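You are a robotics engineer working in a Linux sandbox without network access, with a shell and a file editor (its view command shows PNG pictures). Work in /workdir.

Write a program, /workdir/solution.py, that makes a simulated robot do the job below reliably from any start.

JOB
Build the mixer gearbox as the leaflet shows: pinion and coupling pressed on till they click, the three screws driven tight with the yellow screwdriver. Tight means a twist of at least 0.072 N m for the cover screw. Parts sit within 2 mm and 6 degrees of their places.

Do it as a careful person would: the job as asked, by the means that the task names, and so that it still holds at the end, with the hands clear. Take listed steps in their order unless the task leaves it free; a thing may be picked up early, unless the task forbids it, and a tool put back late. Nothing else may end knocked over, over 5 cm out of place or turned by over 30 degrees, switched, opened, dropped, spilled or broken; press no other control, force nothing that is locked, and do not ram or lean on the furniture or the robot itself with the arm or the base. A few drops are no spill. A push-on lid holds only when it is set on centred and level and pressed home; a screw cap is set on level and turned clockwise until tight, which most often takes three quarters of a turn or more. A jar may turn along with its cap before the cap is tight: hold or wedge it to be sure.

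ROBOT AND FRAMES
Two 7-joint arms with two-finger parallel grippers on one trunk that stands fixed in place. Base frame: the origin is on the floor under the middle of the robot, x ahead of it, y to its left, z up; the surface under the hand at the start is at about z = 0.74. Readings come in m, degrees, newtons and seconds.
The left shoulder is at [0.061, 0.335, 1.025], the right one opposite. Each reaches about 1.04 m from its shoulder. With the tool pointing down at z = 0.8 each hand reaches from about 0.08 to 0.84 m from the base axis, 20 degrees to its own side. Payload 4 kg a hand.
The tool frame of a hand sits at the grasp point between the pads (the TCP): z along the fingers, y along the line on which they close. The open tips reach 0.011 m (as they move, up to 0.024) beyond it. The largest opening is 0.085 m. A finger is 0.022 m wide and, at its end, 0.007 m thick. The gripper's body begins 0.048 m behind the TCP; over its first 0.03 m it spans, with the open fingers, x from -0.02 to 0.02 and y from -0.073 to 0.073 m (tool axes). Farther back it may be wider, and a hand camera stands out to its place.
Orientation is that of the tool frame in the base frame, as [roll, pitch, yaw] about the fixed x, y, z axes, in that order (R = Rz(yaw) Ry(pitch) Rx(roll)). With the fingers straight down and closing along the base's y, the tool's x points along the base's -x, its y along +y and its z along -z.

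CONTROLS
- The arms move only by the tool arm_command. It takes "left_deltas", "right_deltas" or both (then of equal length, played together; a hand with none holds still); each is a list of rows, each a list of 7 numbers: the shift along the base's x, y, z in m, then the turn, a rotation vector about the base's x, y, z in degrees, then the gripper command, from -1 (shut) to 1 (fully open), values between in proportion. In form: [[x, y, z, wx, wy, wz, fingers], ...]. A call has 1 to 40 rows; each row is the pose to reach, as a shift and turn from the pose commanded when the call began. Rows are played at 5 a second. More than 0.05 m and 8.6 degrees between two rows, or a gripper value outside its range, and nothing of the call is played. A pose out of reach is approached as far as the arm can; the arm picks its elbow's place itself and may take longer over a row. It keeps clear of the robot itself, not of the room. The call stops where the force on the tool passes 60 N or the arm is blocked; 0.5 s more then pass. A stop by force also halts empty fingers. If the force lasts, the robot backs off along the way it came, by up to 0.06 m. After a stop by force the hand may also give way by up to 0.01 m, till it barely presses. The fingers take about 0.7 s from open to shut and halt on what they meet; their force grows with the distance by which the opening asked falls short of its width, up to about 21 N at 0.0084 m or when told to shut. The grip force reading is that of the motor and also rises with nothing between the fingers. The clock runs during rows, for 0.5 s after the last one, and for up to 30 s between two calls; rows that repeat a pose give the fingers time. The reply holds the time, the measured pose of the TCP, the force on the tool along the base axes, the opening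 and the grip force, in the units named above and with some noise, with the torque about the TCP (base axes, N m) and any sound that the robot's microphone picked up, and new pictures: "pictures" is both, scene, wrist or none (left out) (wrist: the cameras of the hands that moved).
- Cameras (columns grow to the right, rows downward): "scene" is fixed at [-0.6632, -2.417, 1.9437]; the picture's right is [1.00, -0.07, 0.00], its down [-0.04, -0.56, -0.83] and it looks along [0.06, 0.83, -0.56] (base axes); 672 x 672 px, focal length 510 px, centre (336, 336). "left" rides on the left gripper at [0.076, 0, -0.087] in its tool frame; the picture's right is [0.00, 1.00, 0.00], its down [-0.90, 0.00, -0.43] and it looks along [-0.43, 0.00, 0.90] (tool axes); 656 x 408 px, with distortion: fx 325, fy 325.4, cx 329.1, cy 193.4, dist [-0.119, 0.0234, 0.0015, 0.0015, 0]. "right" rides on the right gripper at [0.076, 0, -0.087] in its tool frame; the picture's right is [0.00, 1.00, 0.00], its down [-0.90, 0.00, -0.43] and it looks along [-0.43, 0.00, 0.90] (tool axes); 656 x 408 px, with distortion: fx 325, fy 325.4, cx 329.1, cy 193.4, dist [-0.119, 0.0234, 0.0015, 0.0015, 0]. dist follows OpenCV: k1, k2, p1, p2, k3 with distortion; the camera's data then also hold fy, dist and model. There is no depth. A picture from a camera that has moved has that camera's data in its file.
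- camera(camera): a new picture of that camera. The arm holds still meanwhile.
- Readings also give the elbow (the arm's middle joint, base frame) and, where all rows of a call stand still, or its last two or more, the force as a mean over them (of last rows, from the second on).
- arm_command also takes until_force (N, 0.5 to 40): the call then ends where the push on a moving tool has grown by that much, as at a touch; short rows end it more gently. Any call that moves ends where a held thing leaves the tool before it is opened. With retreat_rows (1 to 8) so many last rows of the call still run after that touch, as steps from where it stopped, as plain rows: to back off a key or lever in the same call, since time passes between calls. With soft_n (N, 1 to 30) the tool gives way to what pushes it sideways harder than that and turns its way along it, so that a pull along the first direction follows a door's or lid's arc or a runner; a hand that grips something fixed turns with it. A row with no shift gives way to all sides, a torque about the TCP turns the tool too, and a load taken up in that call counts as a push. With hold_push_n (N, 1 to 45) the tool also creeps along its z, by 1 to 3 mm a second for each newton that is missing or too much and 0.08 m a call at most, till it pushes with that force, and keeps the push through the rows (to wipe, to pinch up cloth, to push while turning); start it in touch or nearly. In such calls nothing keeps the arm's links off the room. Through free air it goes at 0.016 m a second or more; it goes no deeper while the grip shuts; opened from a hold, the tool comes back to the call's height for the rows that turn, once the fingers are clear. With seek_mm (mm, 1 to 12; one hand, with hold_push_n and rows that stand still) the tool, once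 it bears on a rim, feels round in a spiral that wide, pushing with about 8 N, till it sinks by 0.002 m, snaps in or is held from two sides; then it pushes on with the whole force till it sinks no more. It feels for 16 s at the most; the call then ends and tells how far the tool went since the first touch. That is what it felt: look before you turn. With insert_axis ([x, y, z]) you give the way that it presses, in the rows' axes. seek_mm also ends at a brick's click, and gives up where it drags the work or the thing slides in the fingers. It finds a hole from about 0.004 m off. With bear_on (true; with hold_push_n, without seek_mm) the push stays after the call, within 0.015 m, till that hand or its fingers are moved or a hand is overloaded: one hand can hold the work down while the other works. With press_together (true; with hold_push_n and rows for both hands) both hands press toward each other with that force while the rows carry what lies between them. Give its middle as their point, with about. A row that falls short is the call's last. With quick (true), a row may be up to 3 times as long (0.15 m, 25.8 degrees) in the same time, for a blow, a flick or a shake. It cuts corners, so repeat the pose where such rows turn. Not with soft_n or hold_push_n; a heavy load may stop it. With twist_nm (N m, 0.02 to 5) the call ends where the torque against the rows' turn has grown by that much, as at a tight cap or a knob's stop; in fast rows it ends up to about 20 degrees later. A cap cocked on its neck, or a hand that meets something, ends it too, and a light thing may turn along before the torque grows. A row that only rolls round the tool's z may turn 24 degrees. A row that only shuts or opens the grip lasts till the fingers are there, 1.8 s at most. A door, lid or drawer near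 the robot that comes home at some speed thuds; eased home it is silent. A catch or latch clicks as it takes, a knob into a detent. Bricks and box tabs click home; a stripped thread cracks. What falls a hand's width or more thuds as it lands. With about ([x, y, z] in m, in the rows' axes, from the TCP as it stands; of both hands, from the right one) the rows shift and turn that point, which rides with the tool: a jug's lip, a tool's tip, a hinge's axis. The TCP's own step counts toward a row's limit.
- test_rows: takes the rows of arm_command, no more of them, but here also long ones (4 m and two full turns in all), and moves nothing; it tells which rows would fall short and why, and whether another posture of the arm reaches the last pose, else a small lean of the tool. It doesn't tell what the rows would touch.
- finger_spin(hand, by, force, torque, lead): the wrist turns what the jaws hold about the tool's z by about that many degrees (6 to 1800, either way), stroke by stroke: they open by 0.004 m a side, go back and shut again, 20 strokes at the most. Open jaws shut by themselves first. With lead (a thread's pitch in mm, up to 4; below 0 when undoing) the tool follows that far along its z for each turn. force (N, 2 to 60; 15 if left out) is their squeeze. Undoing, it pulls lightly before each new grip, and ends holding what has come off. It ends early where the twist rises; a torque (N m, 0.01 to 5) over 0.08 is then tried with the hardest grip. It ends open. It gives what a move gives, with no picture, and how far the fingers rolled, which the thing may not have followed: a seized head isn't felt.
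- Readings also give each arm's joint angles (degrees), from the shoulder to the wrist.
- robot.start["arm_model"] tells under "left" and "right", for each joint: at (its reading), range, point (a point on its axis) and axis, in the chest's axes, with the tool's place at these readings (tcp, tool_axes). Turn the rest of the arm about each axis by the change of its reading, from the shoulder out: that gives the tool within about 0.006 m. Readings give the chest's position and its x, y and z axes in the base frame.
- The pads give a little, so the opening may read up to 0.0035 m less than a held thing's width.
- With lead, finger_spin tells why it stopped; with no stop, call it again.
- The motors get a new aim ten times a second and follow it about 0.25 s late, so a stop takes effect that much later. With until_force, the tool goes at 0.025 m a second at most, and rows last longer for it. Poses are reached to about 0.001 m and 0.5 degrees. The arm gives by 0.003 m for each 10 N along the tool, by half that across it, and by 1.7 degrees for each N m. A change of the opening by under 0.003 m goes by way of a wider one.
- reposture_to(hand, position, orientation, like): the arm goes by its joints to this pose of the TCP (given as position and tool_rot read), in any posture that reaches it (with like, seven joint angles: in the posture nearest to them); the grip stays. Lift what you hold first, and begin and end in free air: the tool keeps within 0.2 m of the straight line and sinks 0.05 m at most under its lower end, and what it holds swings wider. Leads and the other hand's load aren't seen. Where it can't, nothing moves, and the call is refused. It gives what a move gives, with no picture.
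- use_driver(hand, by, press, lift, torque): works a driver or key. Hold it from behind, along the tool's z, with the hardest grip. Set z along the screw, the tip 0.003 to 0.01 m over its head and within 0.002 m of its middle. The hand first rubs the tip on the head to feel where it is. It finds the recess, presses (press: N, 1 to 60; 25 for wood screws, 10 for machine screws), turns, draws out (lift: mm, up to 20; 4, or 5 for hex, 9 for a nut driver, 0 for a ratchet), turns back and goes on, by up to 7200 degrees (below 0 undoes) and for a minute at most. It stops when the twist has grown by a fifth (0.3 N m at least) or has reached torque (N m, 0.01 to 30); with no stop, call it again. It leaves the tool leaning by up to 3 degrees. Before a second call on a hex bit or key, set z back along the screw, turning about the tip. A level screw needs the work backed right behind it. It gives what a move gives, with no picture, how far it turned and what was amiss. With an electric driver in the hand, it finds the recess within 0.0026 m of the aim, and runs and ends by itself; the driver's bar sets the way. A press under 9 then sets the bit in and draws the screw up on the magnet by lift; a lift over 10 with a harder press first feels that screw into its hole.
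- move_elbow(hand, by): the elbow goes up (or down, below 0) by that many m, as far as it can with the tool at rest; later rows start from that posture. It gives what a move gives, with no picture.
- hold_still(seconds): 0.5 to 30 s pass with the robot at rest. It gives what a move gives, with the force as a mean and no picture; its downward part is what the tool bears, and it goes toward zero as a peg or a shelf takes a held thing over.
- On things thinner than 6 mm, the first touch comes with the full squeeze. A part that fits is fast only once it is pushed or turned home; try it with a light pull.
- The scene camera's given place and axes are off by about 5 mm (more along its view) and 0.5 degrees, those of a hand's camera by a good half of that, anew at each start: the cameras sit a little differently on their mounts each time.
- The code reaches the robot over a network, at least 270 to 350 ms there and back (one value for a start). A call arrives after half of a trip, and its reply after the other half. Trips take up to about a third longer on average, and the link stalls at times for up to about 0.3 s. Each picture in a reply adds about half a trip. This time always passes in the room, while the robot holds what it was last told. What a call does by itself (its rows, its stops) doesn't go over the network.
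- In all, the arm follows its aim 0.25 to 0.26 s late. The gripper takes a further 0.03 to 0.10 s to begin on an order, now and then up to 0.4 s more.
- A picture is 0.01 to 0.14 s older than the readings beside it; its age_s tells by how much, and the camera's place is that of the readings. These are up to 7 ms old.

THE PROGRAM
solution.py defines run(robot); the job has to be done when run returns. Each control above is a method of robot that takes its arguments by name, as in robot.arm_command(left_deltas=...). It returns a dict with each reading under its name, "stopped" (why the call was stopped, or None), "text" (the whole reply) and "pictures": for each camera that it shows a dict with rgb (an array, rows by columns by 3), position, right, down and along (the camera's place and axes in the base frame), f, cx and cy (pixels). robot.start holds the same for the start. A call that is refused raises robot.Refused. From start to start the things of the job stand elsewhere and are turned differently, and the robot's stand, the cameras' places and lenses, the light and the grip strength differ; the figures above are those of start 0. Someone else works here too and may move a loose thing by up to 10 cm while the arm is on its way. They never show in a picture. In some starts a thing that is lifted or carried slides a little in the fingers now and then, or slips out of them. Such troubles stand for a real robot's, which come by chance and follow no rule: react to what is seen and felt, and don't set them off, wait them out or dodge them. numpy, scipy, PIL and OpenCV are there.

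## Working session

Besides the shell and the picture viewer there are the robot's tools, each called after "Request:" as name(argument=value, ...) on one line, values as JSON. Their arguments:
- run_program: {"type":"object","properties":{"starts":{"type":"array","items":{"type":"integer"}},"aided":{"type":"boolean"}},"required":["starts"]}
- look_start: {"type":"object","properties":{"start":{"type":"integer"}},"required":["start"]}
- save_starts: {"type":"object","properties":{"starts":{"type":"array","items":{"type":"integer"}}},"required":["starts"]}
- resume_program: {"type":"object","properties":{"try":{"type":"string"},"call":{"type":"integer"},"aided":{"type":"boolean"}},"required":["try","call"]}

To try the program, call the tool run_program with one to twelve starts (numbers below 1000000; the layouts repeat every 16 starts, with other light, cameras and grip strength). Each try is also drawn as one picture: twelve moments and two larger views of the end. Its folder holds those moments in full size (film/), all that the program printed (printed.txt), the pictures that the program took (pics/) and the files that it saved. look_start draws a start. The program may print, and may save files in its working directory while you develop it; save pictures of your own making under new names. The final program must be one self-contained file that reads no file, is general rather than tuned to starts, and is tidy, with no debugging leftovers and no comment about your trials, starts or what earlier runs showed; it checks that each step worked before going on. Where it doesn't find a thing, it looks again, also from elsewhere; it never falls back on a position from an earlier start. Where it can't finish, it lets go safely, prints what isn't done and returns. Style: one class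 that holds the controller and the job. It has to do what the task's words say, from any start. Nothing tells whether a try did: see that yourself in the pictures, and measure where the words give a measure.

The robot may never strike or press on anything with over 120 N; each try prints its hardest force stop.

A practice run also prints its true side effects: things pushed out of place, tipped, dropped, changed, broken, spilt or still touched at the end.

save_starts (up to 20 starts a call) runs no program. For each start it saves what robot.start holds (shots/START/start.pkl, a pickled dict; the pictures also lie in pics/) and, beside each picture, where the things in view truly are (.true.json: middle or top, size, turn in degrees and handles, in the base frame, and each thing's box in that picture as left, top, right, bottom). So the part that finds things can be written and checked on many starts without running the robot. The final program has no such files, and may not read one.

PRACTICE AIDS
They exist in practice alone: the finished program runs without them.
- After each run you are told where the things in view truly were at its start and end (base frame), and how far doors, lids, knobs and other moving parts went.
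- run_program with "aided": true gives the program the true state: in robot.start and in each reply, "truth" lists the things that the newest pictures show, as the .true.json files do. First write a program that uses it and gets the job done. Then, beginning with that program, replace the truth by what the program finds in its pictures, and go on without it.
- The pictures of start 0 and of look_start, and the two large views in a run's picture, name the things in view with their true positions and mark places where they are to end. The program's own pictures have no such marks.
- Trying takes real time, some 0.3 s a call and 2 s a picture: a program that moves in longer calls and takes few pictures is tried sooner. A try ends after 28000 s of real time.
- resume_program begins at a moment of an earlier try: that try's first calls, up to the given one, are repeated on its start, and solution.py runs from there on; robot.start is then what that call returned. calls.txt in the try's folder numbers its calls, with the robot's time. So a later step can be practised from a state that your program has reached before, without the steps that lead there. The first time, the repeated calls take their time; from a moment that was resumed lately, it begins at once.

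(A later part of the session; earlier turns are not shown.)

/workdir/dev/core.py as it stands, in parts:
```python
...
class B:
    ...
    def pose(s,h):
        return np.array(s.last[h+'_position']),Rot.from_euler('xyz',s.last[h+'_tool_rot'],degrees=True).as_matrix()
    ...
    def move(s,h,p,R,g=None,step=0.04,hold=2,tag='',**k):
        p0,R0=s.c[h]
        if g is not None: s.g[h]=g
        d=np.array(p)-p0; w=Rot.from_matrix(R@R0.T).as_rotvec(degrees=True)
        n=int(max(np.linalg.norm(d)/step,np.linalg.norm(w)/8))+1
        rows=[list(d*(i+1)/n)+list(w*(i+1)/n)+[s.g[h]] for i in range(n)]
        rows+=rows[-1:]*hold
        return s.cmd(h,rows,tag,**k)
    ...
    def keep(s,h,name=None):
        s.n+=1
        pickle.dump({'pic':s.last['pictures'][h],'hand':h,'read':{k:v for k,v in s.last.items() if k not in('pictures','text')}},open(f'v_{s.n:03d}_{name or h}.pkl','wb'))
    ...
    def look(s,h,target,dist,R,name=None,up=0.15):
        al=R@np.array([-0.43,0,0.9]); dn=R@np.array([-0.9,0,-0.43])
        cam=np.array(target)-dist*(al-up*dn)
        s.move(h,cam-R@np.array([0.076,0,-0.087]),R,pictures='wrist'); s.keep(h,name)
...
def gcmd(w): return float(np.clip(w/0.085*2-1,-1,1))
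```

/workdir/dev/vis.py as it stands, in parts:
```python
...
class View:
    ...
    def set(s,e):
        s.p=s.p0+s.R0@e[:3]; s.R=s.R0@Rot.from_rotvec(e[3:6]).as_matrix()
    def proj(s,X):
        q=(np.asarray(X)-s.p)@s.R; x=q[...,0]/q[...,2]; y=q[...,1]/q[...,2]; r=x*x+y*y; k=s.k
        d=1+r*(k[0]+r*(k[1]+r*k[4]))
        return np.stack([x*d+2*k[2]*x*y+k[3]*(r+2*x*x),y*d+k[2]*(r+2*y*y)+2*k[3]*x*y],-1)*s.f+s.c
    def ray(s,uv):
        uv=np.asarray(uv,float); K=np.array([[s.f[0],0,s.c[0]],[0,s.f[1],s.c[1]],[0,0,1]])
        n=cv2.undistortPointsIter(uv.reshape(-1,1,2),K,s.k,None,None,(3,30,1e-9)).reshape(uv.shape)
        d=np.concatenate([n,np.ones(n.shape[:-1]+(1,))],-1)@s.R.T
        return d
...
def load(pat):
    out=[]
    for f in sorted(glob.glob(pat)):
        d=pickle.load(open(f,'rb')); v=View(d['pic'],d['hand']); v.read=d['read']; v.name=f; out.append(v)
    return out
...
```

```bash
cd /workdir; cat dev/core.py; cat dev/vis.py; cat dev/exp1.py; cat dev/exp2.py; cat solution.py
```

```text
import numpy as np, pickle, time
from scipy.spatial.transform import Rotation as Rot
DOWN=np.diag([-1.,1,-1])
def rot(ax,a):
    if isinstance(ax,str): ax=np.eye(3)['xyz'.index(ax)]
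    ax=np.array(ax,float); return Rot.from_rotvec(ax/np.linalg.norm(ax)*a,degrees=True).as_matrix()
def ori(psi,pitch=0): return rot('z',psi)@rot('y',pitch)@DOWN
class B:
    def __init__(s,robot):
        s.r=robot; s.last=robot.start; s.g={'left':1,'right':1}; s.n=0; s.joints=False; s.c={h:s.pose(h) for h in('left','right')}; s.t0=time.time()
    def pose(s,h):
        return np.array(s.last[h+'_position']),Rot.from_euler('xyz',s.last[h+'_tool_rot'],degrees=True).as_matrix()
    def show(s,h,tag=''):
        L=s.last
        std=('time','left_','right_','chest','left joints','right joints')
        extra=[l for l in L['text'].split('\n') if not l.startswith(std)]
        print(tag,'t',L['time'],'rt %.0f'%(time.time()-s.t0),h,L[h+'_position'],L[h+'_tool_rot'],'F',L.get(h+'_mean force',L[h+'_force']),'T',L[h+'_ft_torque'],'w',L[h+'_grip_width'],L[h+'_gripper_force'],'stop',(L['stopped'] or '')[:60],[e[:200] for e in extra if not e.startswith(('hardest','stops so','stopped in'))],*(('q',L[h+'_joint angles'],'el',L[h+'_elbow']) if s.joints else ()),flush=True)
    def cmd(s,h,rows,tag='',**k):
        s.last=s.r.arm_command(**{h+'_deltas':[[float(x) for x in r] for r in rows]},**k)
        r=np.array(rows[-1],float); p,R=s.c[h]
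        s.c[h]=(p+r[:3],Rot.from_rotvec(r[3:6],degrees=True).as_matrix()@R)
        if s.last['stopped'] or 'out of reach' in s.last['text'] or 'hold_push_n' in k or 'soft_n' in k or 'about' in k: s.c[h]=s.pose(h)
        s.show(h,tag); return s.last
    def fine(s,h,p,R,tol=0.0002,n=3,**k):
        for i in range(n):
            p0,R0=s.pose(h); d=np.array(p)-p0; w=Rot.from_matrix(R@R0.T).as_rotvec(degrees=True)
            if np.linalg.norm(d)<tol and np.linalg.norm(w)<0.25: break
            s.rel(h,d,w,hold=2,tag='fine',**k)
    def move(s,h,p,R,g=None,step=0.04,hold=2,tag='',**k):
        p0,R0=s.c[h]
        if g is not None: s.g[h]=g
        d=np.array(p)-p0; w=Rot.from_matrix(R@R0.T).as_rotvec(degrees=True)
        n=int(max(np.linalg.norm(d)/step,np.linalg.norm(w)/8))+1
        rows=[list(d*(i+1)/n)+list(w*(i+1)/n)+[s.g[h]] for i in range(n)]
        rows+=rows[-1:]*hold
        return s.cmd(h,rows,tag,**k)
    def rel(s,h,d,w=(0,0,0),n=1,g=None,hold=0,tag='',**k):
        if g is not None: s.g[h]=g
        d=np.array(d,float); w=np.array(w,float)
        rows=[list(d*(i+1)/n)+list(w*(i+1)/n)+[s.g[h]] for i in range(n)]
        rows+=rows[-1:]*hold
        return s.cmd(h,rows,tag,**k)
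    def keep(s,h,name=None):
        s.n+=1
        pickle.dump({'pic':s.last['pictures'][h],'hand':h,'read':{k:v for k,v in s.last.items() if k not in('pictures','text')}},open(f'v_{s.n:03d}_{name or h}.pkl','wb'))
    def snap(s,h,name=None):
        r=s.r.camera(camera=h); s.last={**s.last,**r}; s.keep(h,name)
    def look(s,h,target,dist,R,name=None,up=0.15):
        al=R@np.array([-0.43,0,0.9]); dn=R@np.array([-0.9,0,-0.43])
        cam=np.array(target)-dist*(al-up*dn)
        s.move(h,cam-R@np.array([0.076,0,-0.087]),R,pictures='wrist'); s.keep(h,name)
    def truth(s):
        for t in s.last.get('truth',[]): print('    ',t['name'],t['centre'],t['yaw'],t['tilt'],t['foot_top_z'])
def tip(w):
    L=0.05715; s=np.sin(np.radians(-5.9))+w/2/L
    return 0.011+L*(np.sqrt(1-s*s)-np.cos(np.radians(39.9)))
def gcmd(w): return float(np.clip(w/0.085*2-1,-1,1))
import numpy as np, cv2, pickle, glob
from scipy.spatial.transform import Rotation as Rot
from scipy.optimize import least_squares
class View:
    def __init__(s,pic,hand=None,err=None):
        s.rgb=pic['rgb']; s.hand=hand; s.pic=pic
        R=np.stack([pic['right'],pic['down'],pic['along']],1); u,_,v=np.linalg.svd(R); s.R0=u@v; s.p0=np.array(pic['position'],float)
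        s.f=np.array([pic['f'],pic.get('fy',pic['f'])]); s.c=np.array([pic['cx'],pic['cy']]); s.k=np.array(pic.get('dist',[0]*5),float)
        s.set(np.zeros(6) if err is None else err)
    def set(s,e):
        s.p=s.p0+s.R0@e[:3]; s.R=s.R0@Rot.from_rotvec(e[3:6]).as_matrix()
    def proj(s,X):
        q=(np.asarray(X)-s.p)@s.R; x=q[...,0]/q[...,2]; y=q[...,1]/q[...,2]; r=x*x+y*y; k=s.k
        d=1+r*(k[0]+r*(k[1]+r*k[4]))
        return np.stack([x*d+2*k[2]*x*y+k[3]*(r+2*x*x),y*d+k[2]*(r+2*y*y)+2*k[3]*x*y],-1)*s.f+s.c
    def ray(s,uv):
        uv=np.asarray(uv,float); K=np.array([[s.f[0],0,s.c[0]],[0,s.f[1],s.c[1]],[0,0,1]])
        n=cv2.undistortPointsIter(uv.reshape(-1,1,2),K,s.k,None,None,(3,30,1e-9)).reshape(uv.shape)
        d=np.concatenate([n,np.ones(n.shape[:-1]+(1,))],-1)@s.R.T
        return d
    def onz(s,uv,z):
        d=s.ray(uv); return s.p+d*((z-s.p[2])/d[...,2:3])
    def ortho(s,c,half,res,z=None):
        g=np.arange(-half,half+res/2,res); X,Y=np.meshgrid(-g,-g,indexing='ij')
        P=np.stack([X+c[0],Y+c[1],np.full_like(X,c[2])],-1); uv=s.proj(P).astype(np.float32)
        return cv2.remap(s.rgb,uv[...,0],uv[...,1],cv2.INTER_CUBIC),P
def load(pat):
    out=[]
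    for f in sorted(glob.glob(pat)):
        d=pickle.load(open(f,'rb')); v=View(d['pic'],d['hand']); v.read=d['read']; v.name=f; out.append(v)
    return out
def dot(v,P,r,search=0.006):
    res=0.0002; im,G=v.ortho(P,search+2.5*r,res); g=im.astype(np.float32).mean(2)
    n=int(2.0*r/res); a=np.hypot(*np.meshgrid(np.arange(-n,n+1),np.arange(-n,n+1)))*res
    T=np.clip((a-r)/0.0006+0.5,0,1).astype(np.float32); M=(a<1.75*r).astype(np.float32)
    T=(T-(T*M).sum()/M.sum())*M
    S=cv2.matchTemplate(g,T,cv2.TM_CCORR)/np.abs(T).sum()*2
    i,j=np.unravel_index(S.argmax(),S.shape)
    if not(0<i<S.shape[0]-1 and 0<j<S.shape[1]-1): return None,0
    di=(S[i-1,j]-S[i+1,j])/2/(S[i-1,j]-2*S[i,j]+S[i+1,j]); dj=(S[i,j-1]-S[i,j+1])/2/(S[i,j-1]-2*S[i,j]+S[i,j+1])
    Q=G[i+n,j+n]-np.array([di,dj,0])*res
    return v.proj(Q),S[i,j]
def grid(v,o,a,b,ra,rb,res,step=10,gamma=0.8):
    aa=np.arange(ra[0],ra[1],res); bb=np.arange(rb[0],rb[1],res)
    P=np.array(o)+(bb[:,None,None]*np.array(b)+aa[None,:,None]*np.array(a))/1000
    uv=v.proj(P).astype(np.float32); im=cv2.remap(v.rgb,uv[...,0],uv[...,1],cv2.INTER_CUBIC)
    im=(255*(im/255.)**gamma).astype(np.uint8)
    for z in range(int(np.ceil(rb[0]/step)*step),int(rb[1]),step):
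        i=int(round((z-rb[0])/res)); im[i,::5]=(255,0,0); cv2.putText(im,str(z),(0,i),0,0.4,(255,255,0))
    for y in range(int(np.ceil(ra[0]/step)*step),int(ra[1]),step):
        j=int(round((y-ra[0])/res)); im[::5,j]=(255,0,0); cv2.putText(im,str(y),(j,im.shape[0]-4),0,0.4,(255,255,0))
    return im
from core import *
C=np.array([0.59,-0.1,0])
def tr(b,name):
    b.snap(b.h,name); 
    for t in b.last['truth']:
        if name in t['name']: print('    TRUTH',t['name'],np.round(np.array(t['centre'])-C,4),t['yaw'],t['tilt'],t['foot_top_z'])
def pick(b,h,p,dia,ztip,psi,pitch=0,zb=0.754):
    b.h=h
    R=ori(psi,pitch); w=min(dia+0.012,0.085)
    P=np.array([p[0],p[1],ztip])-R[:,2]*tip(dia)
    p0,R0=b.c[h]
    b.move(h,[P[0],P[1],max(p0[2],0.92)],R,g=gcmd(w),hold=0)
    b.move(h,P+[0,0,0.03],R); b.c[h]=b.pose(h); b.move(h,P,R,step=0.01)
    b.rel(h,[0,0,0],g=-1,hold=2,tag='close')
    p1,R1=b.pose(h); off=R1.T@(np.array([p[0],p[1],zb])-p1); off[1]=0
    Rrel=R1.T@R
    print('off',off)
    b.rel(h,[0,0,0.92-P[2]],n=5)
    return off
def put(b,h,name,off,xy,ztop,psi,push,pitch=0,seek=3,dia=0.02):
    R=ori(psi,pitch); P=C+[xy[0],xy[1],ztop+0.002]-R@off
    b.move(h,[P[0],P[1],0.92],R,hold=0)
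    b.move(h,P+[0,0,0.01],R); b.c[h]=b.pose(h); b.move(h,P,R,step=0.01)
    p,R1=b.pose(h); print('   err',(p+R1@off-C-[xy[0],xy[1],ztop])*1000)
    b.rel(h,[0,0,0],hold=4,hold_push_n=push,seek_mm=seek,insert_axis=[0,0,-1],tag='seek')
    p,R1=b.pose(h); print('   at',(p+R1@off-C-[xy[0],xy[1],0])*1000)
    tr(b,name)
def free(b,h,dia,name):
    b.rel(h,[0,0,0],g=gcmd(min(0.085,dia+0.008)),hold=1,tag='open')
    b.rel(h,[0,0,0.93-b.pose(h)[0][2]],n=5); tr(b,name)
from exp1 import *
def tr2(b,h,name='screw'):
    b.snap(h,name)
    for t in b.last['truth']:
        if name in t['name']: print('    TRUTH',t['name'],np.round(np.array(t['centre'])-C,4),t['yaw'],t['tilt'],t['foot_top_z'],t.get('handles'))
def handover(b):
    R=ori(-270); s=0.085
    butt=np.array([0.46,-0.365+0.102,0.7695]); P=butt-[0,s,0]+[0,0,0.012]
    h='right'
    b.move(h,[0.5,-0.3,0.95],ori(-140),hold=0); b.move(h,P+[0,0,0.1],R,g=gcmd(0.05)); b.move(h,P+[0,0,0.02],R); b.c[h]=b.pose(h); b.move(h,P,R,step=0.005)
    b.rel(h,[0,0,0],g=-1,hold=2,tag='close')
    p1,R1=b.pose(h); ob=R1.T@(butt-p1); ob[1]=0
    b.rel(h,[0,0,0.2],n=8,hold=1); tr2(b,h,'driver')
    Rr=ori(-270,-45); b.move(h,[0.40,-0.08,1.0],Rr); tr2(b,h,'driver')
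    p1,R1=b.pose(h); B_=p1+R1@ob; Rl=ori(90,45); ax=Rl[:,2]
    b.joints=True
    b.move('left',B_-0.06*ax+[0,0.05,0.05],Rl,g=gcmd(0.06)); b.move('left',B_-0.04*ax,Rl); b.c['left']=b.pose('left'); tr2(b,'left','driver')
    b.move('left',B_+0.04*ax,Rl,step=0.008,until_force=6,tag='in')
    b.rel('left',[0,0,0],g=-1,hold=2,tag='close')
    p2,R2=b.pose('left'); ot=R2.T@(B_+0.204*ax-p2); print('tip',ot)
    tr2(b,'left','driver')
    b.rel(h,[0,0,0],g=gcmd(0.06),hold=2,tag='open')
    b.rel(h,-Rr[:,2]*0.08,n=4); b.move(h,[0.4,-0.4,1.05],ori(-200)); tr2(b,'left','driver')
    return np.array([0,0,ot[2]])
import sys; sys.path.insert(0,'/workdir/dev')
from exp2 import *
def run(robot):
    b=B(robot)
    b.move('left',[0.4,0.4,1.05],ori(45))
    h='right'; b.h=h
    a=np.radians(-84); u=np.array([np.cos(a),np.sin(a),0]); c=np.array([0.619,-0.345,0.764])
    g=c-0.005*u
    off=pick(b,h,g,0.04,0.771,-84,zb=0.764)
    R=ori(-90); P=C+[0,0.005,0.863]-R@off
    b.move(h,[P[0],P[1],0.92],R); b.c[h]=b.pose(h); b.move(h,P,R,step=0.01)
    b.rel(h,[0,0,0],hold=14,hold_push_n=6,tag='push'); tr(b,'cover')
    free(b,h,0.04,'cover')
    for p,xy in [([0.686,-0.035],[0,0.075]),([0.696,-0.178],[0.034,-0.0695]),([0.502,-0.393],[-0.034,-0.0695])]:
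        off=pick(b,h,p,0.009,0.7665,-90)
        put(b,h,'screw',off,xy,0.852,-90,6); free(b,h,0.009,'screw')
    ot=handover(b); h='left'
    cs=[];hs=[]
    for i in range(7):
        b.move(h,[0.45+0.0013*i,0.1+0.0017*i,1.0],ori(60+25*i),pictures='wrist'); b.keep(h,'spin')
        p,R=b.pose(h); t=[t for t in b.last['truth'] if 'driver' in t['name']][0]
        cs.append(R.T@(t['centre']-p)); hs.append(R.T@(t['handles'][0]-p))
    c=np.mean(cs,0); d=c-np.mean(hs,0); d/=np.linalg.norm(d); ot=c+0.102*d; print('TIP',ot,d)
    Ra=Rot.align_vectors([[0,0,1]],[d])[0].as_matrix()
    for xy,lean in [([0,0.075],0),([-0.034,-0.0695],7),([0.034,-0.0695],13)]:
        T=C+[xy[0],xy[1],0.865]; r=T-[0.061,0.335,0]; r[2]=0
        R=rot(np.cross(r,[0,0,1]),lean)@ori(140)@Ra; P=T-R@ot
        b.move(h,P+[-0.02,0.02,0.015],R); b.move(h,P+[0,0,0.008],R); b.c[h]=b.pose(h); b.move(h,P,R,step=0.005)
        p,R1=b.pose(h); print('err',(p+R1@ot-T)*1000); tr2(b,h)
        for k in range(4):
            b.last=robot.use_driver(hand=h,by=3600,press=10,lift=4,torque=0.12); b.show(h,'DRIVE'); 
            print('\n'.join(l for l in b.last['text'].split('\n') if not l.startswith(('left_','right_','chest'))), [k for k in b.last if not k.startswith(('left_','right_'))])
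            p,R1=b.pose(h); print('tip at',(p+R1@ot-C)*1000); tr2(b,h)
            if b.last['stopped']: break
        b.c[h]=b.pose(h); b.rel(h,[-0.003,0.003,0.012],n=3)
```

```bash
cd /workdir; sed -n '/^TIP/,$p' runs/011_start13/printed.txt | cut -c1-600 | head -90; cat dev/vm.py; python dev/vm.py pics/a.png 3 0.8 - runs/011_start13/v_01[4-9]_spin.pkl runs/011_start13/v_02[1-6]_screw.pkl
```

```text
TIP [ 0.00215906 -0.00026006  0.16518747] [ 0.02280579 -0.00198761  0.99973794]
 t 161.9 rt 155 left [0.5704, -0.0042, 1.0446] [-180.0, 1.2, -40.3] F [0.3, -0.33, -0.2] T [-0.02, -0.06, 0.0] w 0.0332 21.9 stop  [] q [34.3, 46.3, 3.7, 36.6, -2.5, 98.3, 8.3] el [0.3135, 0.162, 1.3158]
 t 163.4 rt 156 left [0.5898, -0.0253, 1.0379] [-180.0, 1.2, -40.2] F [0.17, -0.47, -0.08] T [-0.01, -0.01, -0.01] w 0.0332 21.8 stop  [] q [34.5, 53.4, 3.8, 23.4, -3.0, 104.5, 7.2] el [0.3415, 0.1441, 1.2735]
 t 165.1 rt 158 left [0.5912, -0.026, 1.0303] [-179.9, 1.2, -40.2] F [-0.03, -0.07, -1.19] T [-0.02, 0.03, -0.01] w 0.0332 22.0 stop  [] q [34.6, 53.4, 3.8, 24.8, -2.9, 103.0, 7.3] el [0.3415, 0.1441, 1.2735]
err [0.56038227 0.2584719  0.104247  ]
    TRUTH cover screw [ 0.034 -0.069  0.851] -42.0 0 [0.842, 0.86] None
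    TRUTH cover screw [0.    0.075 0.851] 62.0 0 [0.842, 0.86] None
    TRUTH cover screw [-0.034 -0.069  0.851] 146.0 0 [0.842, 0.86] None
    TRUTH cross screwdriver [0.    0.075 0.967] 123.0 91 [0.865, 1.069] [[0.59, -0.025, 1.023]]
DRIVE t 239.1 rt 256 left [0.5819, -0.0209, 1.0206] [179.3, -4.7, 174.6] F [-0.1, -0.4, -1.6] T [-0.05, -0.01, 0.02] w 0.0332 21.8 stop  ['turned: 221.0'] q [31.9, 55.4, -6.1, 23.0, 3.4, 106.2, 150.7] el [0.3594, 0.1528, 1.2648]
time: 239.1
turned: 221.0 ['stopped', 'text', 'time', 'chest position', 'chest axes', 'turned', 'truth', 'pictures']
tip at [-23.55119798  82.32645651 856.15402063]
    TRUTH cover screw [ 0.034 -0.069  0.851] -42.0 0 [0.842, 0.86] None
    TRUTH cover screw [0.    0.075 0.851] 62.0 0 [0.842, 0.86] None
    TRUTH cover screw [-0.034 -0.069  0.851] 146.0 0 [0.842, 0.86] None
    TRUTH cross screwdriver [-0.012  0.08   0.958] 170.0 85 [0.855, 1.061] [[0.583, -0.021, 1.014]]
DRIVE t 288.8 rt 314 left [0.5833, -0.017, 1.021] [179.4, -5.7, -173.7] F [0.0, 0.1, -0.8] T [-0.02, 0.02, 0.03] w 0.0332 22.0 stop  ['turned: 818.0'] q [28.1, 56.6, -21.9, 22.1, 15.0, 107.2, 136.4] el [0.3712, 0.1696, 1.2568]
time: 288.8
turned: 818.0 ['stopped', 'text', 'time', 'chest position', 'chest axes', 'turned', 'truth', 'pictures']
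tip at [-25.30336381  82.42485749 856.85002669]
    TRUTH cover screw [ 0.034 -0.069  0.851] -42.0 0 [0.842, 0.86] None
    TRUTH cover screw [0.    0.075 0.851] 62.0 0 [0.842, 0.86] None
    TRUTH cover screw [-0.034 -0.069  0.851] 146.0 0 [0.842, 0.86] None
    TRUTH cross screwdriver [-0.011  0.083  0.958] -176.0 85 [0.855, 1.061] [[0.584, -0.017, 1.014]]
DRIVE t 324.0 rt 354 left [0.5838, -0.0172, 1.0209] [178.9, -6.2, -165.4] F [0.6, 0.2, 0.2] T [-0.04, 0.0, 0.01] w 0.0332 21.8 stop it turns freely and follows no thread ['turned: 545.0', 'stopped: it turns freely and follows no thread'] q [27.7, 57.5, -24.8, 20.6, 17.0, 108.2, 127.9] el [0.3765, 0.1714, 1.2516]
time: 324.0
turned: 545.0
stopped: it turns freely and follows no thread ['stopped', 'text', 'time', 'chest position', 'chest axes', 'turned', 'truth', 'pictures']
tip at [-26.27234018  80.57984877 856.93719397]
    TRUTH cover screw [ 0.034 -0.069  0.851] -42.0 0 [0.842, 0.86] None
    TRUTH cover screw [0.    0.075 0.851] 62.0 0 [0.842, 0.86] None
    TRUTH cover screw [-0.034 -0.069  0.851] 146.0 0 [0.842, 0.86] None
    TRUTH cross screwdriver [-0.011  0.082  0.958] -174.0 85 [0.855, 1.061] [[0.585, -0.017, 1.014]]
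DRIVE t 342.7 rt 369 left [0.5846, -0.0172, 1.0154] [-179.5, -6.9, 106.1] F [0.4, 0.0, -1.5] T [-0.02, 0.03, 0.01] w 0.0332 22.0 stop the bit has slid off the head ['turned: 0.0', 'stopped: the bit has slid off the head'] q [38.6, 56.8, 19.3, 21.2, -12.0, 108.4, -136.5] el [0.3412, 0.1162, 1.2525]
time: 342.7
turned: 0.0
stopped: the bit has slid off the head ['stopped', 'text', 'time', 'chest position', 'chest axes', 'turned', 'truth', 'pictures']
tip at [-13.13228467 103.45325346 851.67680504]
    TRUTH cover screw [0.    0.075 0.851] 62.0 0 [0.842, 0.86] None
    TRUTH cross screwdriver [-0.008  0.088  0.952] 114.0 84 [0.849, 1.056] [[0.585, -0.018, 1.008]]
 t 344.8 rt 372 left [0.5819, -0.0149, 1.0279] [-179.5, -6.9, 106.1] F [-0.3, 0.4, -0.9] T [0.04, 0.02, -0.01] w 0.0332 21.5 stop  [] q [38.3, 56.6, 19.2, 19.1, -12.0, 110.6, -136.7] el [0.3389, 0.1134, 1.256]
 t 349.8 rt 375 left [0.5231, -0.1363, 1.0446] [179.1, -5.8, -39.7] F [0.03, -0.1, -0.48] T [-0.02, -0.01, 0.03] w 0.0332 22.1 stop  [] q [43.8, 48.7, -4.1, 32.5, 2.8, 93.1, -6.3] el [0.2914, 0.1173, 1.302]
 t 351.5 rt 376 left [0.5434, -0.1568, 1.0368] [179.1, -5.8, -39.7] F [0.33, -0.1, -0.42] T [-0.04, -0.02, -0.01] w 0.0332 21.8 stop  [] q [44.5, 57.5, -3.5, 15.4, 2.8, 101.4, -5.8] el [0.315, 0.0855, 1.2505]
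 t 353.1 rt 378 left [0.5433, -0.156, 1.0287] [179.1, -5.8, -40.2] F [-0.12, -0.02, -0.75] T [-0.01, -0.02, -0.03] w 0.0332 21.5 stop  [] q [44.2, 56.1, -3.7, 19.8, 2.8, 98.3, -5.3] el [0.3126, 0.0888, 1.261]
err [ 0.18270607 -0.44333264 -0.40743137]
    TRUTH cover screw [ 0.034 -0.069  0.851] -42.0 0 [0.842, 0.86] None
    TRUTH cover screw [0.    0.075 0.851] 62.0 0 [0.842, 0.86] None
    TRUTH cover screw [-0.034 -0.069  0.851] 146.0 0 [0.842, 0.86] None
    TRUTH cross screwdriver [-0.044 -0.059  0.966] -47.0 85 [0.863, 1.069] [[0.542, -0.155, 1.022]]
DRIVE t 397.9 rt 445 left [0.5374, -0.1503, 0.9646] [176.1, -9.8, -15.7] F [0.0, -0.1, -0.5] T [0.0, -0.03, 0.0] w 0.0328 21.7 stop the bit has slid off the head ['turned: 0.0', 'stopped: the bit has slid off the head'] q [65.2, 53.5, 54.8, 51.7, -43.3, 80.0, -9.1] el [0.2074, 0.0248, 1.2695]
time: 397.9
turned: 0.0
stopped: the bit has slid off the head ['stopped', 'text', 'time', 'chest position', 'chest axes', 'turned', 'truth', 'pictures']
tip at [-26.5141662  -69.03356734 802.54996945]
    TRUTH cover screw [ 0.035 -0.069  0.851] -42.0 0 [0.842, 0.86] None
    TRUTH cover screw [0.    0.075 0.851] 63.0 0 [0.842, 0.86] None
    TRUTH cover screw [-0.033 -0.069  0.851] 146.0 0 [0.842, 0.86] None
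    TRUTH cross screwdriver [-0.048 -0.056  0.902] -46.0 84 [0.798, 1.005] [[0.537, -0.15, 0.958]]
DRIVE t 480.5 rt 578 left [0.5186, -0.1447, 0.9157] [-178.6, 0.2, 173.1] F [-0.5, 0.7, 0.1] T [0.07, 0.05, 0.0] w 0.0321 21.7 stop the bit has left its recess ['turned: 43.0', 'stopped: the bit has left its recess'] q [45.5, 54.7, 0.2, 43.2, -1.2, 81.1, 141.7] el [0.306, 0.0934, 1.2679]
time: 480.5
turned: 43.0
stopped: the bit has left its recess ['stopped', 'text', 'time', 'chest position', 'chest axes', 'turned', 'truth', 'pictures']
tip at [-73.48725606 -48.77463057 750.56166278]
    TRUTH cover screw [0.    0.075 0.851] 63.0 0 [0.842, 0.86] None
    TRUTH cross screwdriver [-0.062 -0.046  0.854] -4.0 98 [0.75, 0.957] [[0.52, -0.145, 0.91]]
DRIVE t 506.4 rt 621 left [0.5321, -0.1498, 0.9176] [173.0, -10.7, -2.3] F [1.1, -0.6, -0.6] T [0.02, 0.06, -0.02] w 0.0315 21.7 stop the bit has left its recess ['turned: 20.0', 'stopped: the bit has left its recess'] q [65.7, 51.3, 44.9, 62.0, -36.5, 66.2, -22.5] el [0.2009, 0.0288, 1.2849]
time: 506.4
turned: 20.0
stopped: the bit has left its recess ['stopped', 'text', 'time', 'chest position', 'chest axes', 'turned', 'truth', 'pictures']
tip at [-26.15519171 -70.96418944 756.86427309]
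    TRUTH cover screw [ 0.035 -0.069  0.851] -42.0 0 [0.842, 0.86] None
    TRUTH cover screw [0.    0.075 0.851] 63.0 0 [0.842, 0.86] None
    TRUTH cover screw [-0.033 -0.069  0.851] 146.0 0 [0.842, 0.86] None
    TRUTH cross screwdriver [-0.056 -0.059  0.856] -75.0 86 [0.751, 0.96] [[0.531, -0.151, 0.911]]
DRIVE t 544.2 rt 680 left [0.5362, -0.1551, 0.9179] [175.3, -9.4, -7.7] F [-0.33, 0.92, 4.28] T [0.03, 0.13, 0.01] w 0.0315 22.0 stop the bit has found no recess ['turned: 0.0', 'stopped: the bit has found no recess'] q [68.4, 58.1, 60.8, 56.0, -50.2, 77.0, -13.5] el [0.202, -0.0012, 1.2411]
time: 544.2
turned: 0.0
stopped: the bit has found no recess ['stopped', 'text', 'time', 'chest position', 'chest axes', 'turned', 'truth', 'pictures']
tip at [-26.81826519 -72.14489597 755.81024961]
    TRUTH cover screw [ 0.035 -0.069  0.851] -42.0 0 [0.842, 0.86] None
    TRUTH cover screw [0.    0.075 0.851] 63.0 0 [0.842, 0.86] None
    TRUTH cover screw [-0.033 -0.069  0.851] 146.0 0 [0.842, 0.86] None
    TRUTH cross screwdriver [-0.053 -0.062  0.856] -75.0 87 [0.752, 0.96] [[0.535, -0.157, 0.912]]
 t 546.3 rt 684 left [0.5322, -0.1535, 0.9258] [175.4, -9.4, -7.7] F [-0.2, 0.0, -0.6] T [0.02, 0.01, -0.01] w 0.0315 22.0 stop  [] q [62.8, 52.0, 40.9, 56.1, -32.3, 70.9, -21.2] el [0.2185, 0.0344, 1.2818]
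 t 548.3 rt 686 left [0.5764, -0.1254, 1.0399] [179.4, -11.5, -39.9] F [0.36, 0.07, 0.2] T [-0.01, -0.04, -0.02] w 0.0315 21.6 stop  [] q [50.5, 49.6, 33.4, 35.3, -27.3, 88.1, 8.1] el [0.2715, 0.0883, 1.2961]
 t 549.9 rt 687 left [0.5976, -0.1463, 1.0334] [179.5, -11.5, -39.9] F [0.19, -0.02, -0.64] T [0.01, -0.01, 0.02] w 0.0315 21.2 stop  [] q [46.1, 57.3, 32.2, 18.4, -29.2, 95.3, 3.7] el [0.3116, 0.0801, 1.2489]
 t 551.6 rt 688 left [0.5979, -0.146, 1.0251] [179.4, -11.5, -39.9] F [0.22, -0.08, -0.87] T [-0.06, 0.02, -0.02] w 0.0315 21.7 stop  [] q [46.8, 56.8, 32.2, 21.4, -28.9, 93.2, 4.5] el [0.3062, 0.0749, 1.2539]
err [-0.15552858 -0.10877538 -1.33463011]
    TRUTH cover screw [ 0.035 -0.069  0.851] -42.0 0 [0.842, 0.86] None
import sys,pickle
from PIL import Image, ImageDraw
# usage: vm.py out cols scale x0,y0,x1,y1|- files.pkl...
out,cols,scale,crop=sys.argv[1],int(sys.argv[2]),float(sys.argv[3]),sys.argv[4]
fs=sys.argv[5:]
ims=[Image.open(f).convert('RGB') if f.endswith('png') else Image.fromarray(pickle.load(open(f,'rb'))['pic']['rgb']) for f in fs]
if crop!='-': ims=[i.crop(eval(crop)) for i in ims]
w,h=int(max(i.width for i in ims)*scale),int(max(i.height for i in ims)*scale)
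W=Image.new('RGB',(w*cols,h*((len(ims)+cols-1)//cols)))
for i,(im,f) in enumerate(zip(ims,fs)):
    im=im.resize((int(im.width*scale),int(im.height*scale)),Image.LANCZOS); ImageDraw.Draw(im).text((3,3),f.split('/')[-1],fill=(255,0,0))
    W.paste(im,(w*(i%cols),h*(i//cols)))
W.save(out)
```

View /workdir/pics/a.png

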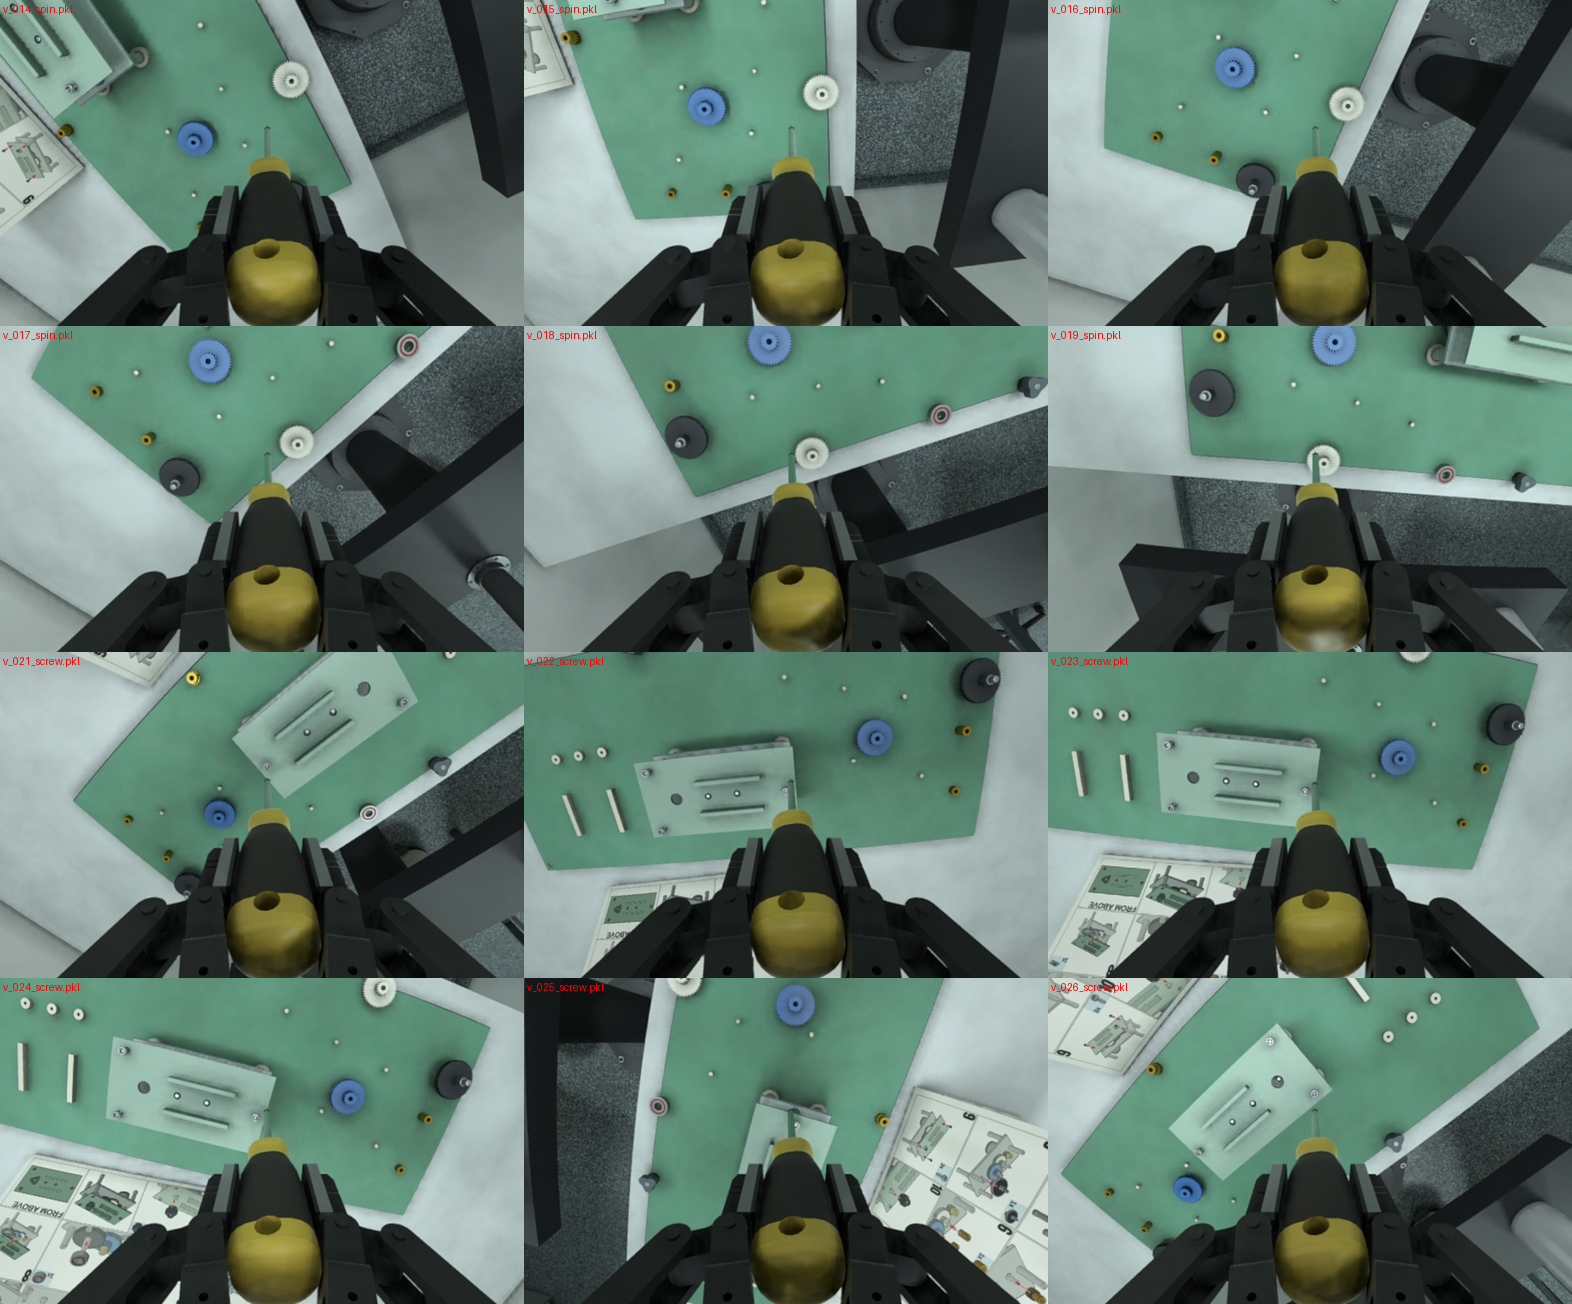

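```bash
cd /workdir; python dev/vm.py pics/a.png 3 4 280,100,400,220 runs/011_start13/v_014_spin.pkl runs/011_start13/v_019_spin.pkl runs/011_start13/v_021_screw.pkl runs/011_start13/v_022_screw.pkl runs/011_start13/v_025_screw.pkl runs/011_start13/v_026_screw.pkl; python dev/vm.py pics/b.png 3 0.8 - runs/011_start13/v_009_driver.pkl runs/011_start13/v_01[0-3]_driver.pkl runs/011_start13/v_003_screw.pkl; python - <<'E'
import pickle,numpy as np
E=pickle.load(open('/workdir/runs/004_start13/E.pkl','rb')); print(E)
E
```

```text
{'right': array([-0.00195897, -0.00130712,  0.00013891,  0.00012367,  0.00204335,
       -0.000265  ]), 'left': array([-0.00376976, -0.00210391, -0.00294281, -0.00024427, -0.00068257,
       -0.00332579])}
```

View /workdir/pics/a.png

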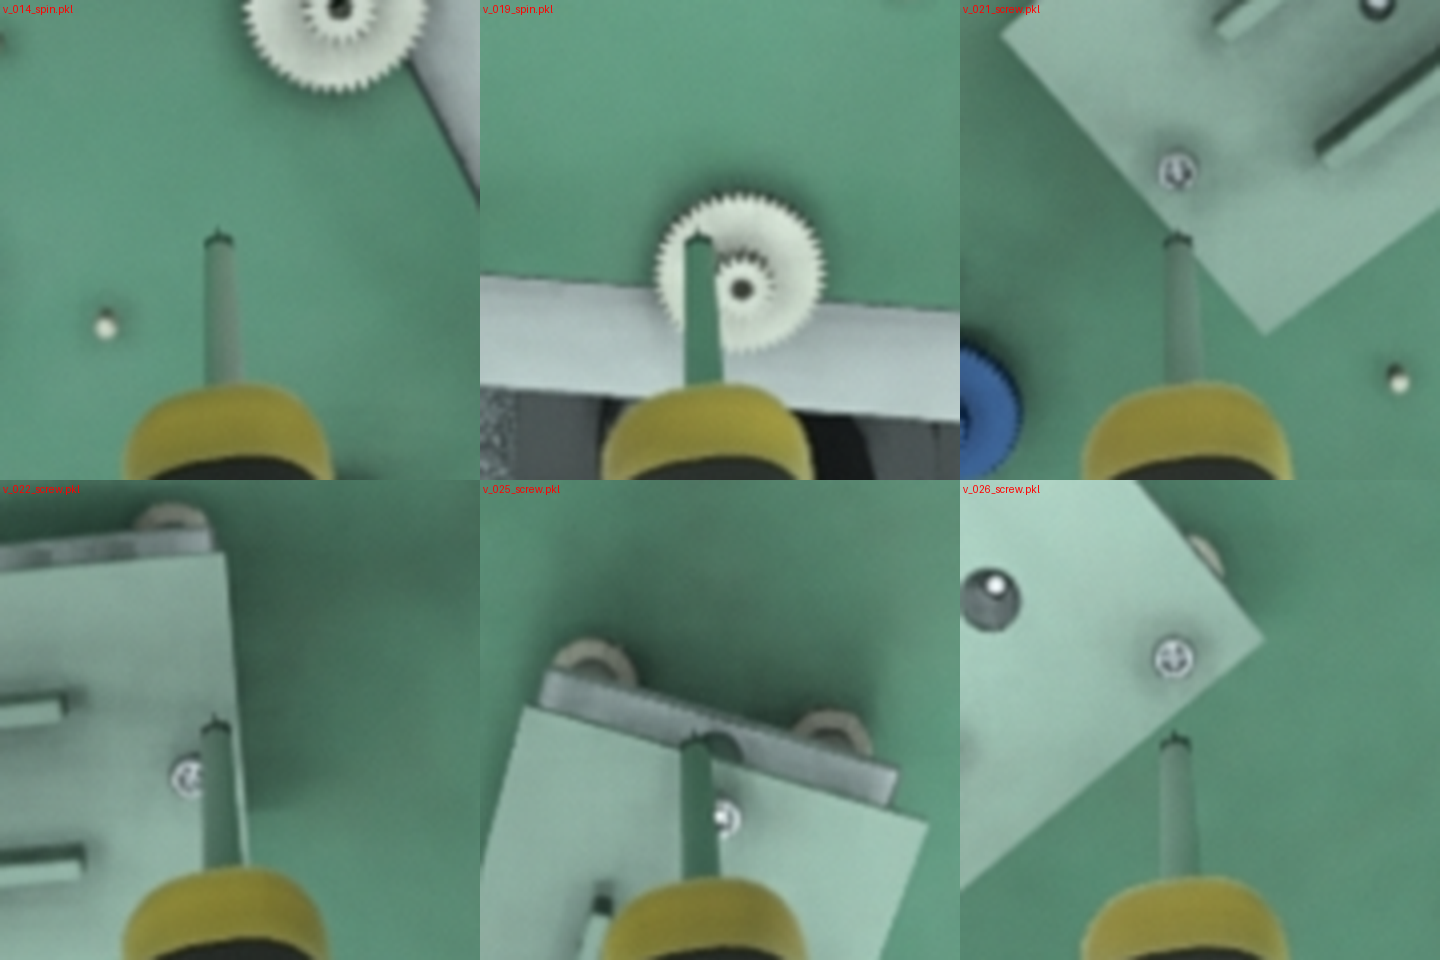

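View /workdir/pics/b.png

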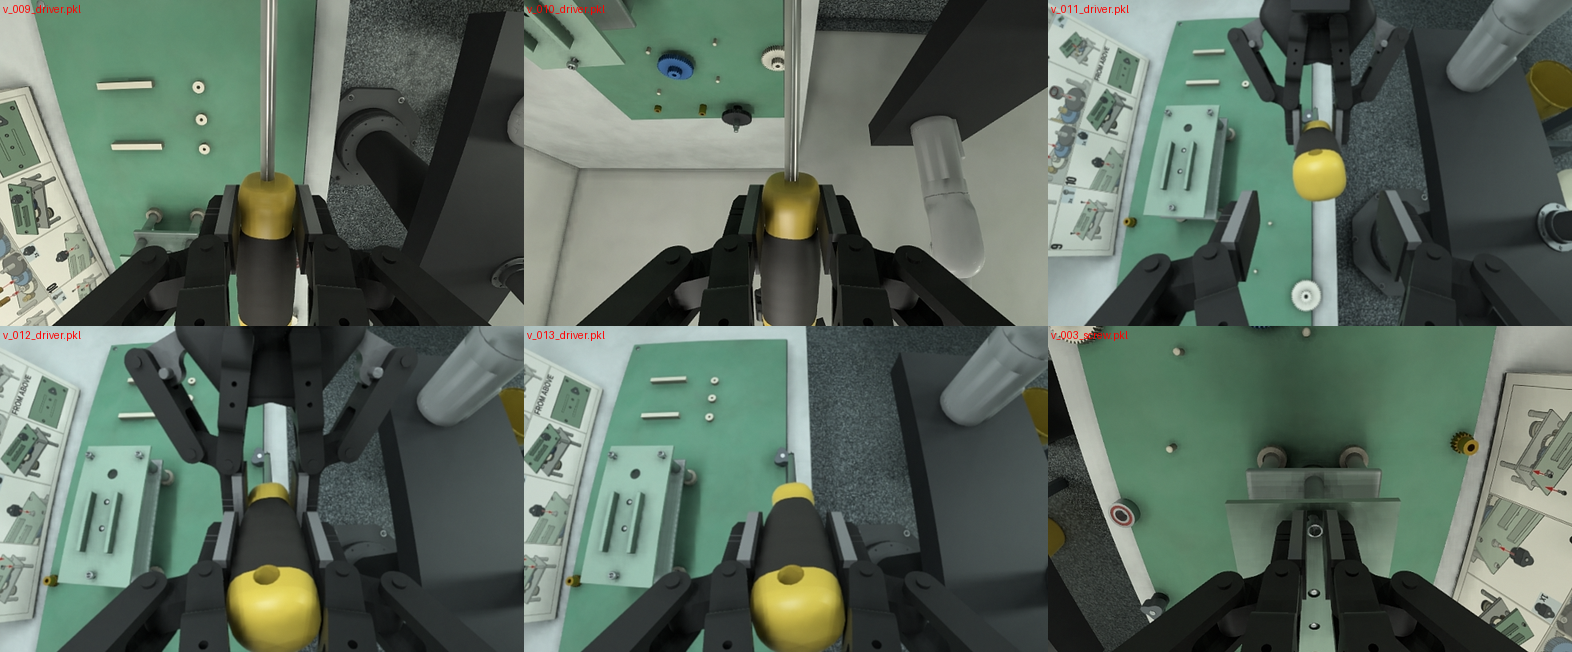

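```bash
cd /workdir; python - <<'E'
import sys; sys.path.insert(0,'dev')
from vis import *
E=pickle.load(open('/workdir/runs/004_start13/E.pkl','rb'))
v=load('runs/011_start13/v_021_screw.pkl')[0]; v.set(E['left'])
p=np.array(v.read['left_position']); R=Rot.from_euler('xyz',v.read['left_tool_rot'],degrees=True).as_matrix()
print(v.proj([0.59,-0.025,0.860]))
c=R.T@(v.p-p); d=R.T@v.ray([334.7,157.7]); print(c,d)
for z in (0.12,0.13,0.14,0.15,0.165): print(z,c+d*(z-c[2])/d[2])
print(v.read['truth'])
E
```

```text
[333.41560914 143.82428265]
[ 0.07987509 -0.00336226 -0.08827323] [-0.33049242  0.01780335  0.95017783]
0.12 [0.00743315 0.00054013 0.12      ]
0.13 [0.00395493 0.00072749 0.13      ]
0.14 [0.00047672 0.00091486 0.14      ]
0.15 [-0.0030015   0.00110223  0.15      ]
0.165 [-0.00821883  0.00138328  0.165     ]
[{'name': 'white gear', 'centre': [0.41, 0.094, 0.763], 'size': [0.043, 0.043, 0.018], 'yaw': 37.0, 'tilt': 0, 'foot_top_z': [0.754, 0.771]}, {'name': 'blue gear', 'centre': [0.555, 0.097, 0.767], 'size': [0.047, 0.047, 0.026], 'yaw': -95.0, 'tilt': 0, 'foot_top_z': [0.754, 0.78]}, {'name': 'black gear', 'centre': [0.49, 0.235, 0.78], 'size': [0.053, 0.053, 0.052], 'yaw': 20.0, 'tilt': 0, 'foot_top_z': [0.754, 0.805]}, {'name': 'long bush', 'centre': [0.554, 0.226, 0.763], 'size': [0.013, 0.013, 0.018], 'yaw': -113.0, 'tilt': 0, 'foot_top_z': [0.754, 0.772]}, {'name': 'short bush', 'centre': [0.643, 0.226, 0.759], 'size': [0.013, 0.013, 0.01], 'yaw': 170.0, 'tilt': 0, 'foot_top_z': [0.754, 0.763]}, {'name': 'ball bearing', 'centre': [0.405, -0.08, 0.759], 'size': [0.028, 0.028, 0.01], 'yaw': 117.0, 'tilt': 0, 'foot_top_z': [0.754, 0.764]}, {'name': 'gearbox cover', 'centre': [0.589, -0.099, 0.855], 'size': [0.17, 0.088, 0.016], 'yaw': -90.0, 'tilt': 0, 'foot_top_z':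 [0.847, 0.863]}, {'name': 'brass pinion', 'centre': [0.716, -0.01, 0.763], 'size': [0.015, 0.015, 0.018], 'yaw': -41.0, 'tilt': 0, 'foot_top_z': [0.754, 0.772]}, {'name': 'cover screw', 'centre': [0.624, -0.169, 0.851], 'size': [0.009, 0.009, 0.018], 'yaw': -42.0, 'tilt': 0, 'foot_top_z': [0.842, 0.86]}, {'name': 'cover screw', 'centre': [0.59, -0.025, 0.851], 'size': [0.009, 0.009, 0.018], 'yaw': 62.0, 'tilt': 0, 'foot_top_z': [0.842, 0.86]}, {'name': 'cover screw', 'centre': [0.556, -0.169, 0.851], 'size': [0.009, 0.009, 0.018], 'yaw': 146.0, 'tilt': 0, 'foot_top_z': [0.842, 0.86]}, {'name': 'drive coupling', 'centre': [0.409, -0.203, 0.764], 'size': [0.026, 0.028, 0.021], 'yaw': 40.0, 'tilt': 0, 'foot_top_z': [0.754, 0.775]}, {'name': 'cross screwdriver', 'centre': [0.59, -0.025, 0.967], 'size': [0.204, 0.034, 0.031], 'yaw': 123.0, 'tilt': 91, 'foot_top_z': [0.865, 1.069], 'handles': [[0.59, -0.025, 1.023]]}, {'name': 'gear case', 'centre': [0.59, -0.1, 0.802], 'size': [0.17, 0.09, 0.096], 'yaw': -90.0, 'tilt': 0, 'foot_top_z': [0.754, 0.85]}, {'name': 'green work board', 'centre': [0.565, -0.1, 0.752], 'size': [0.76, 0.33, 0.024], 'yaw': -90.0, 'tilt': 0, 'foot_top_z': [0.74, 0.764]}, {'name': 'leaflet', 'centre': [0.858, -0.157, 0.873], 'size': [0.42, 0.193, 0.265], 'yaw': -87.0, 'tilt': 0, 'foot_top_z': [0.74, 1.005]}]
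```

```bash
cd /workdir
cat > dev/exp3.py <<'E'
from exp2 import *
from vis import *
E13=pickle.load(open('/workdir/runs/004_start13/E.pkl','rb'))
def pick_driver(b,h,alpha=40,depth=0.05):
    psi=-270 if h=='right' else 90
    R=ori(psi,90-alpha+4)
    butt=np.array([0.46,-0.365+0.102,0.7715]); ax=np.array([0,-np.cos(np.radians(4)),-np.sin(np.radians(4))])
    G=butt+ax*depth; P=G-R[:,2]*0.003+[0,0,0.003]
    b.joints=True
    b.move(h,[0.5,-0.3,0.95],ori(-140),hold=0); b.move(h,P+[0,0,0.1],R,g=gcmd(0.055)); b.move(h,P+[0,0,0.03],R,pictures='wrist'); b.keep(h,'pre')
    b.c[h]=b.pose(h); b.move(h,P,R,step=0.005,until_force=6)
    b.rel(h,[0,0,0],g=-1,hold=2,tag='close')
    p1,R1=b.pose(h); ot=R1.T@(butt+0.204*ax-p1); ot[1]=0; print('tip guess',ot)
    b.rel(h,[0,0,0.25],n=8,hold=1,pictures='wrist'); b.keep(h,'lift')
    return ot,(p1,R1)
E
cat > solution.py <<'E'
import sys; sys.path.insert(0,'/workdir/dev')
from exp3 import *
def run(robot):
    b=B(robot); h='right'
    b.move('left',[0.4,0.4,1.05],ori(45))
    ot,rest=pick_driver(b,h)
    b.move(h,[0.45,-0.25,1.08],ori(-140,0))
    T=np.array([0.47,-0.1,0.87])
    for psi in (-15,30,75):
        R=ori(psi,-40); print(robot.test_rows(right_deltas=[list(T-R@ot-b.c[h][0])+list(Rot.from_matrix(R@b.c[h][1].T).as_rotvec(degrees=True))+[-1]])['text'][:300])
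    for psi in (-60,-15,30):
        R=ori(psi,-40); b.move(h,T-R@ot,R,pictures='wrist'); b.keep(h,'own')
    R=ori(-15,-40); b.move(h,T-R@ot,R,pictures='wrist'); b.keep(h,'own')
    for psi,pitch in ((-20,-15),(120,20),(90,50),(60,50)):
        b.look('left',T,0.2,ori(psi,pitch),'tip',up=0.3) if psi>0 else None
    b.move('left',[0.4,0.4,1.05],ori(45))
E
```

```text
(no output)
```

```bash
cd /workdir; sed -i 's/90-alpha+4/90-alpha-4/' dev/exp3.py; python - <<'E'
s=open('solution.py').read()
i=s.index("    for psi,pitch in")
s=s[:i]+"""    b.move('left',[0.45,0.25,1.05],ori(150),hold=0); b.move('left',[0.47,0.1,1.0],ori(270),hold=0)
    for psi,pitch in ((270,-25),(240,-25),(270,-10)):
        b.look('left',T,0.22,ori(psi,pitch),'tip',up=0.0)
    b.move('left',[0.45,0.25,1.05],ori(150))
"""
open('solution.py','w').write(s)
E
```

```text
(no output)
```

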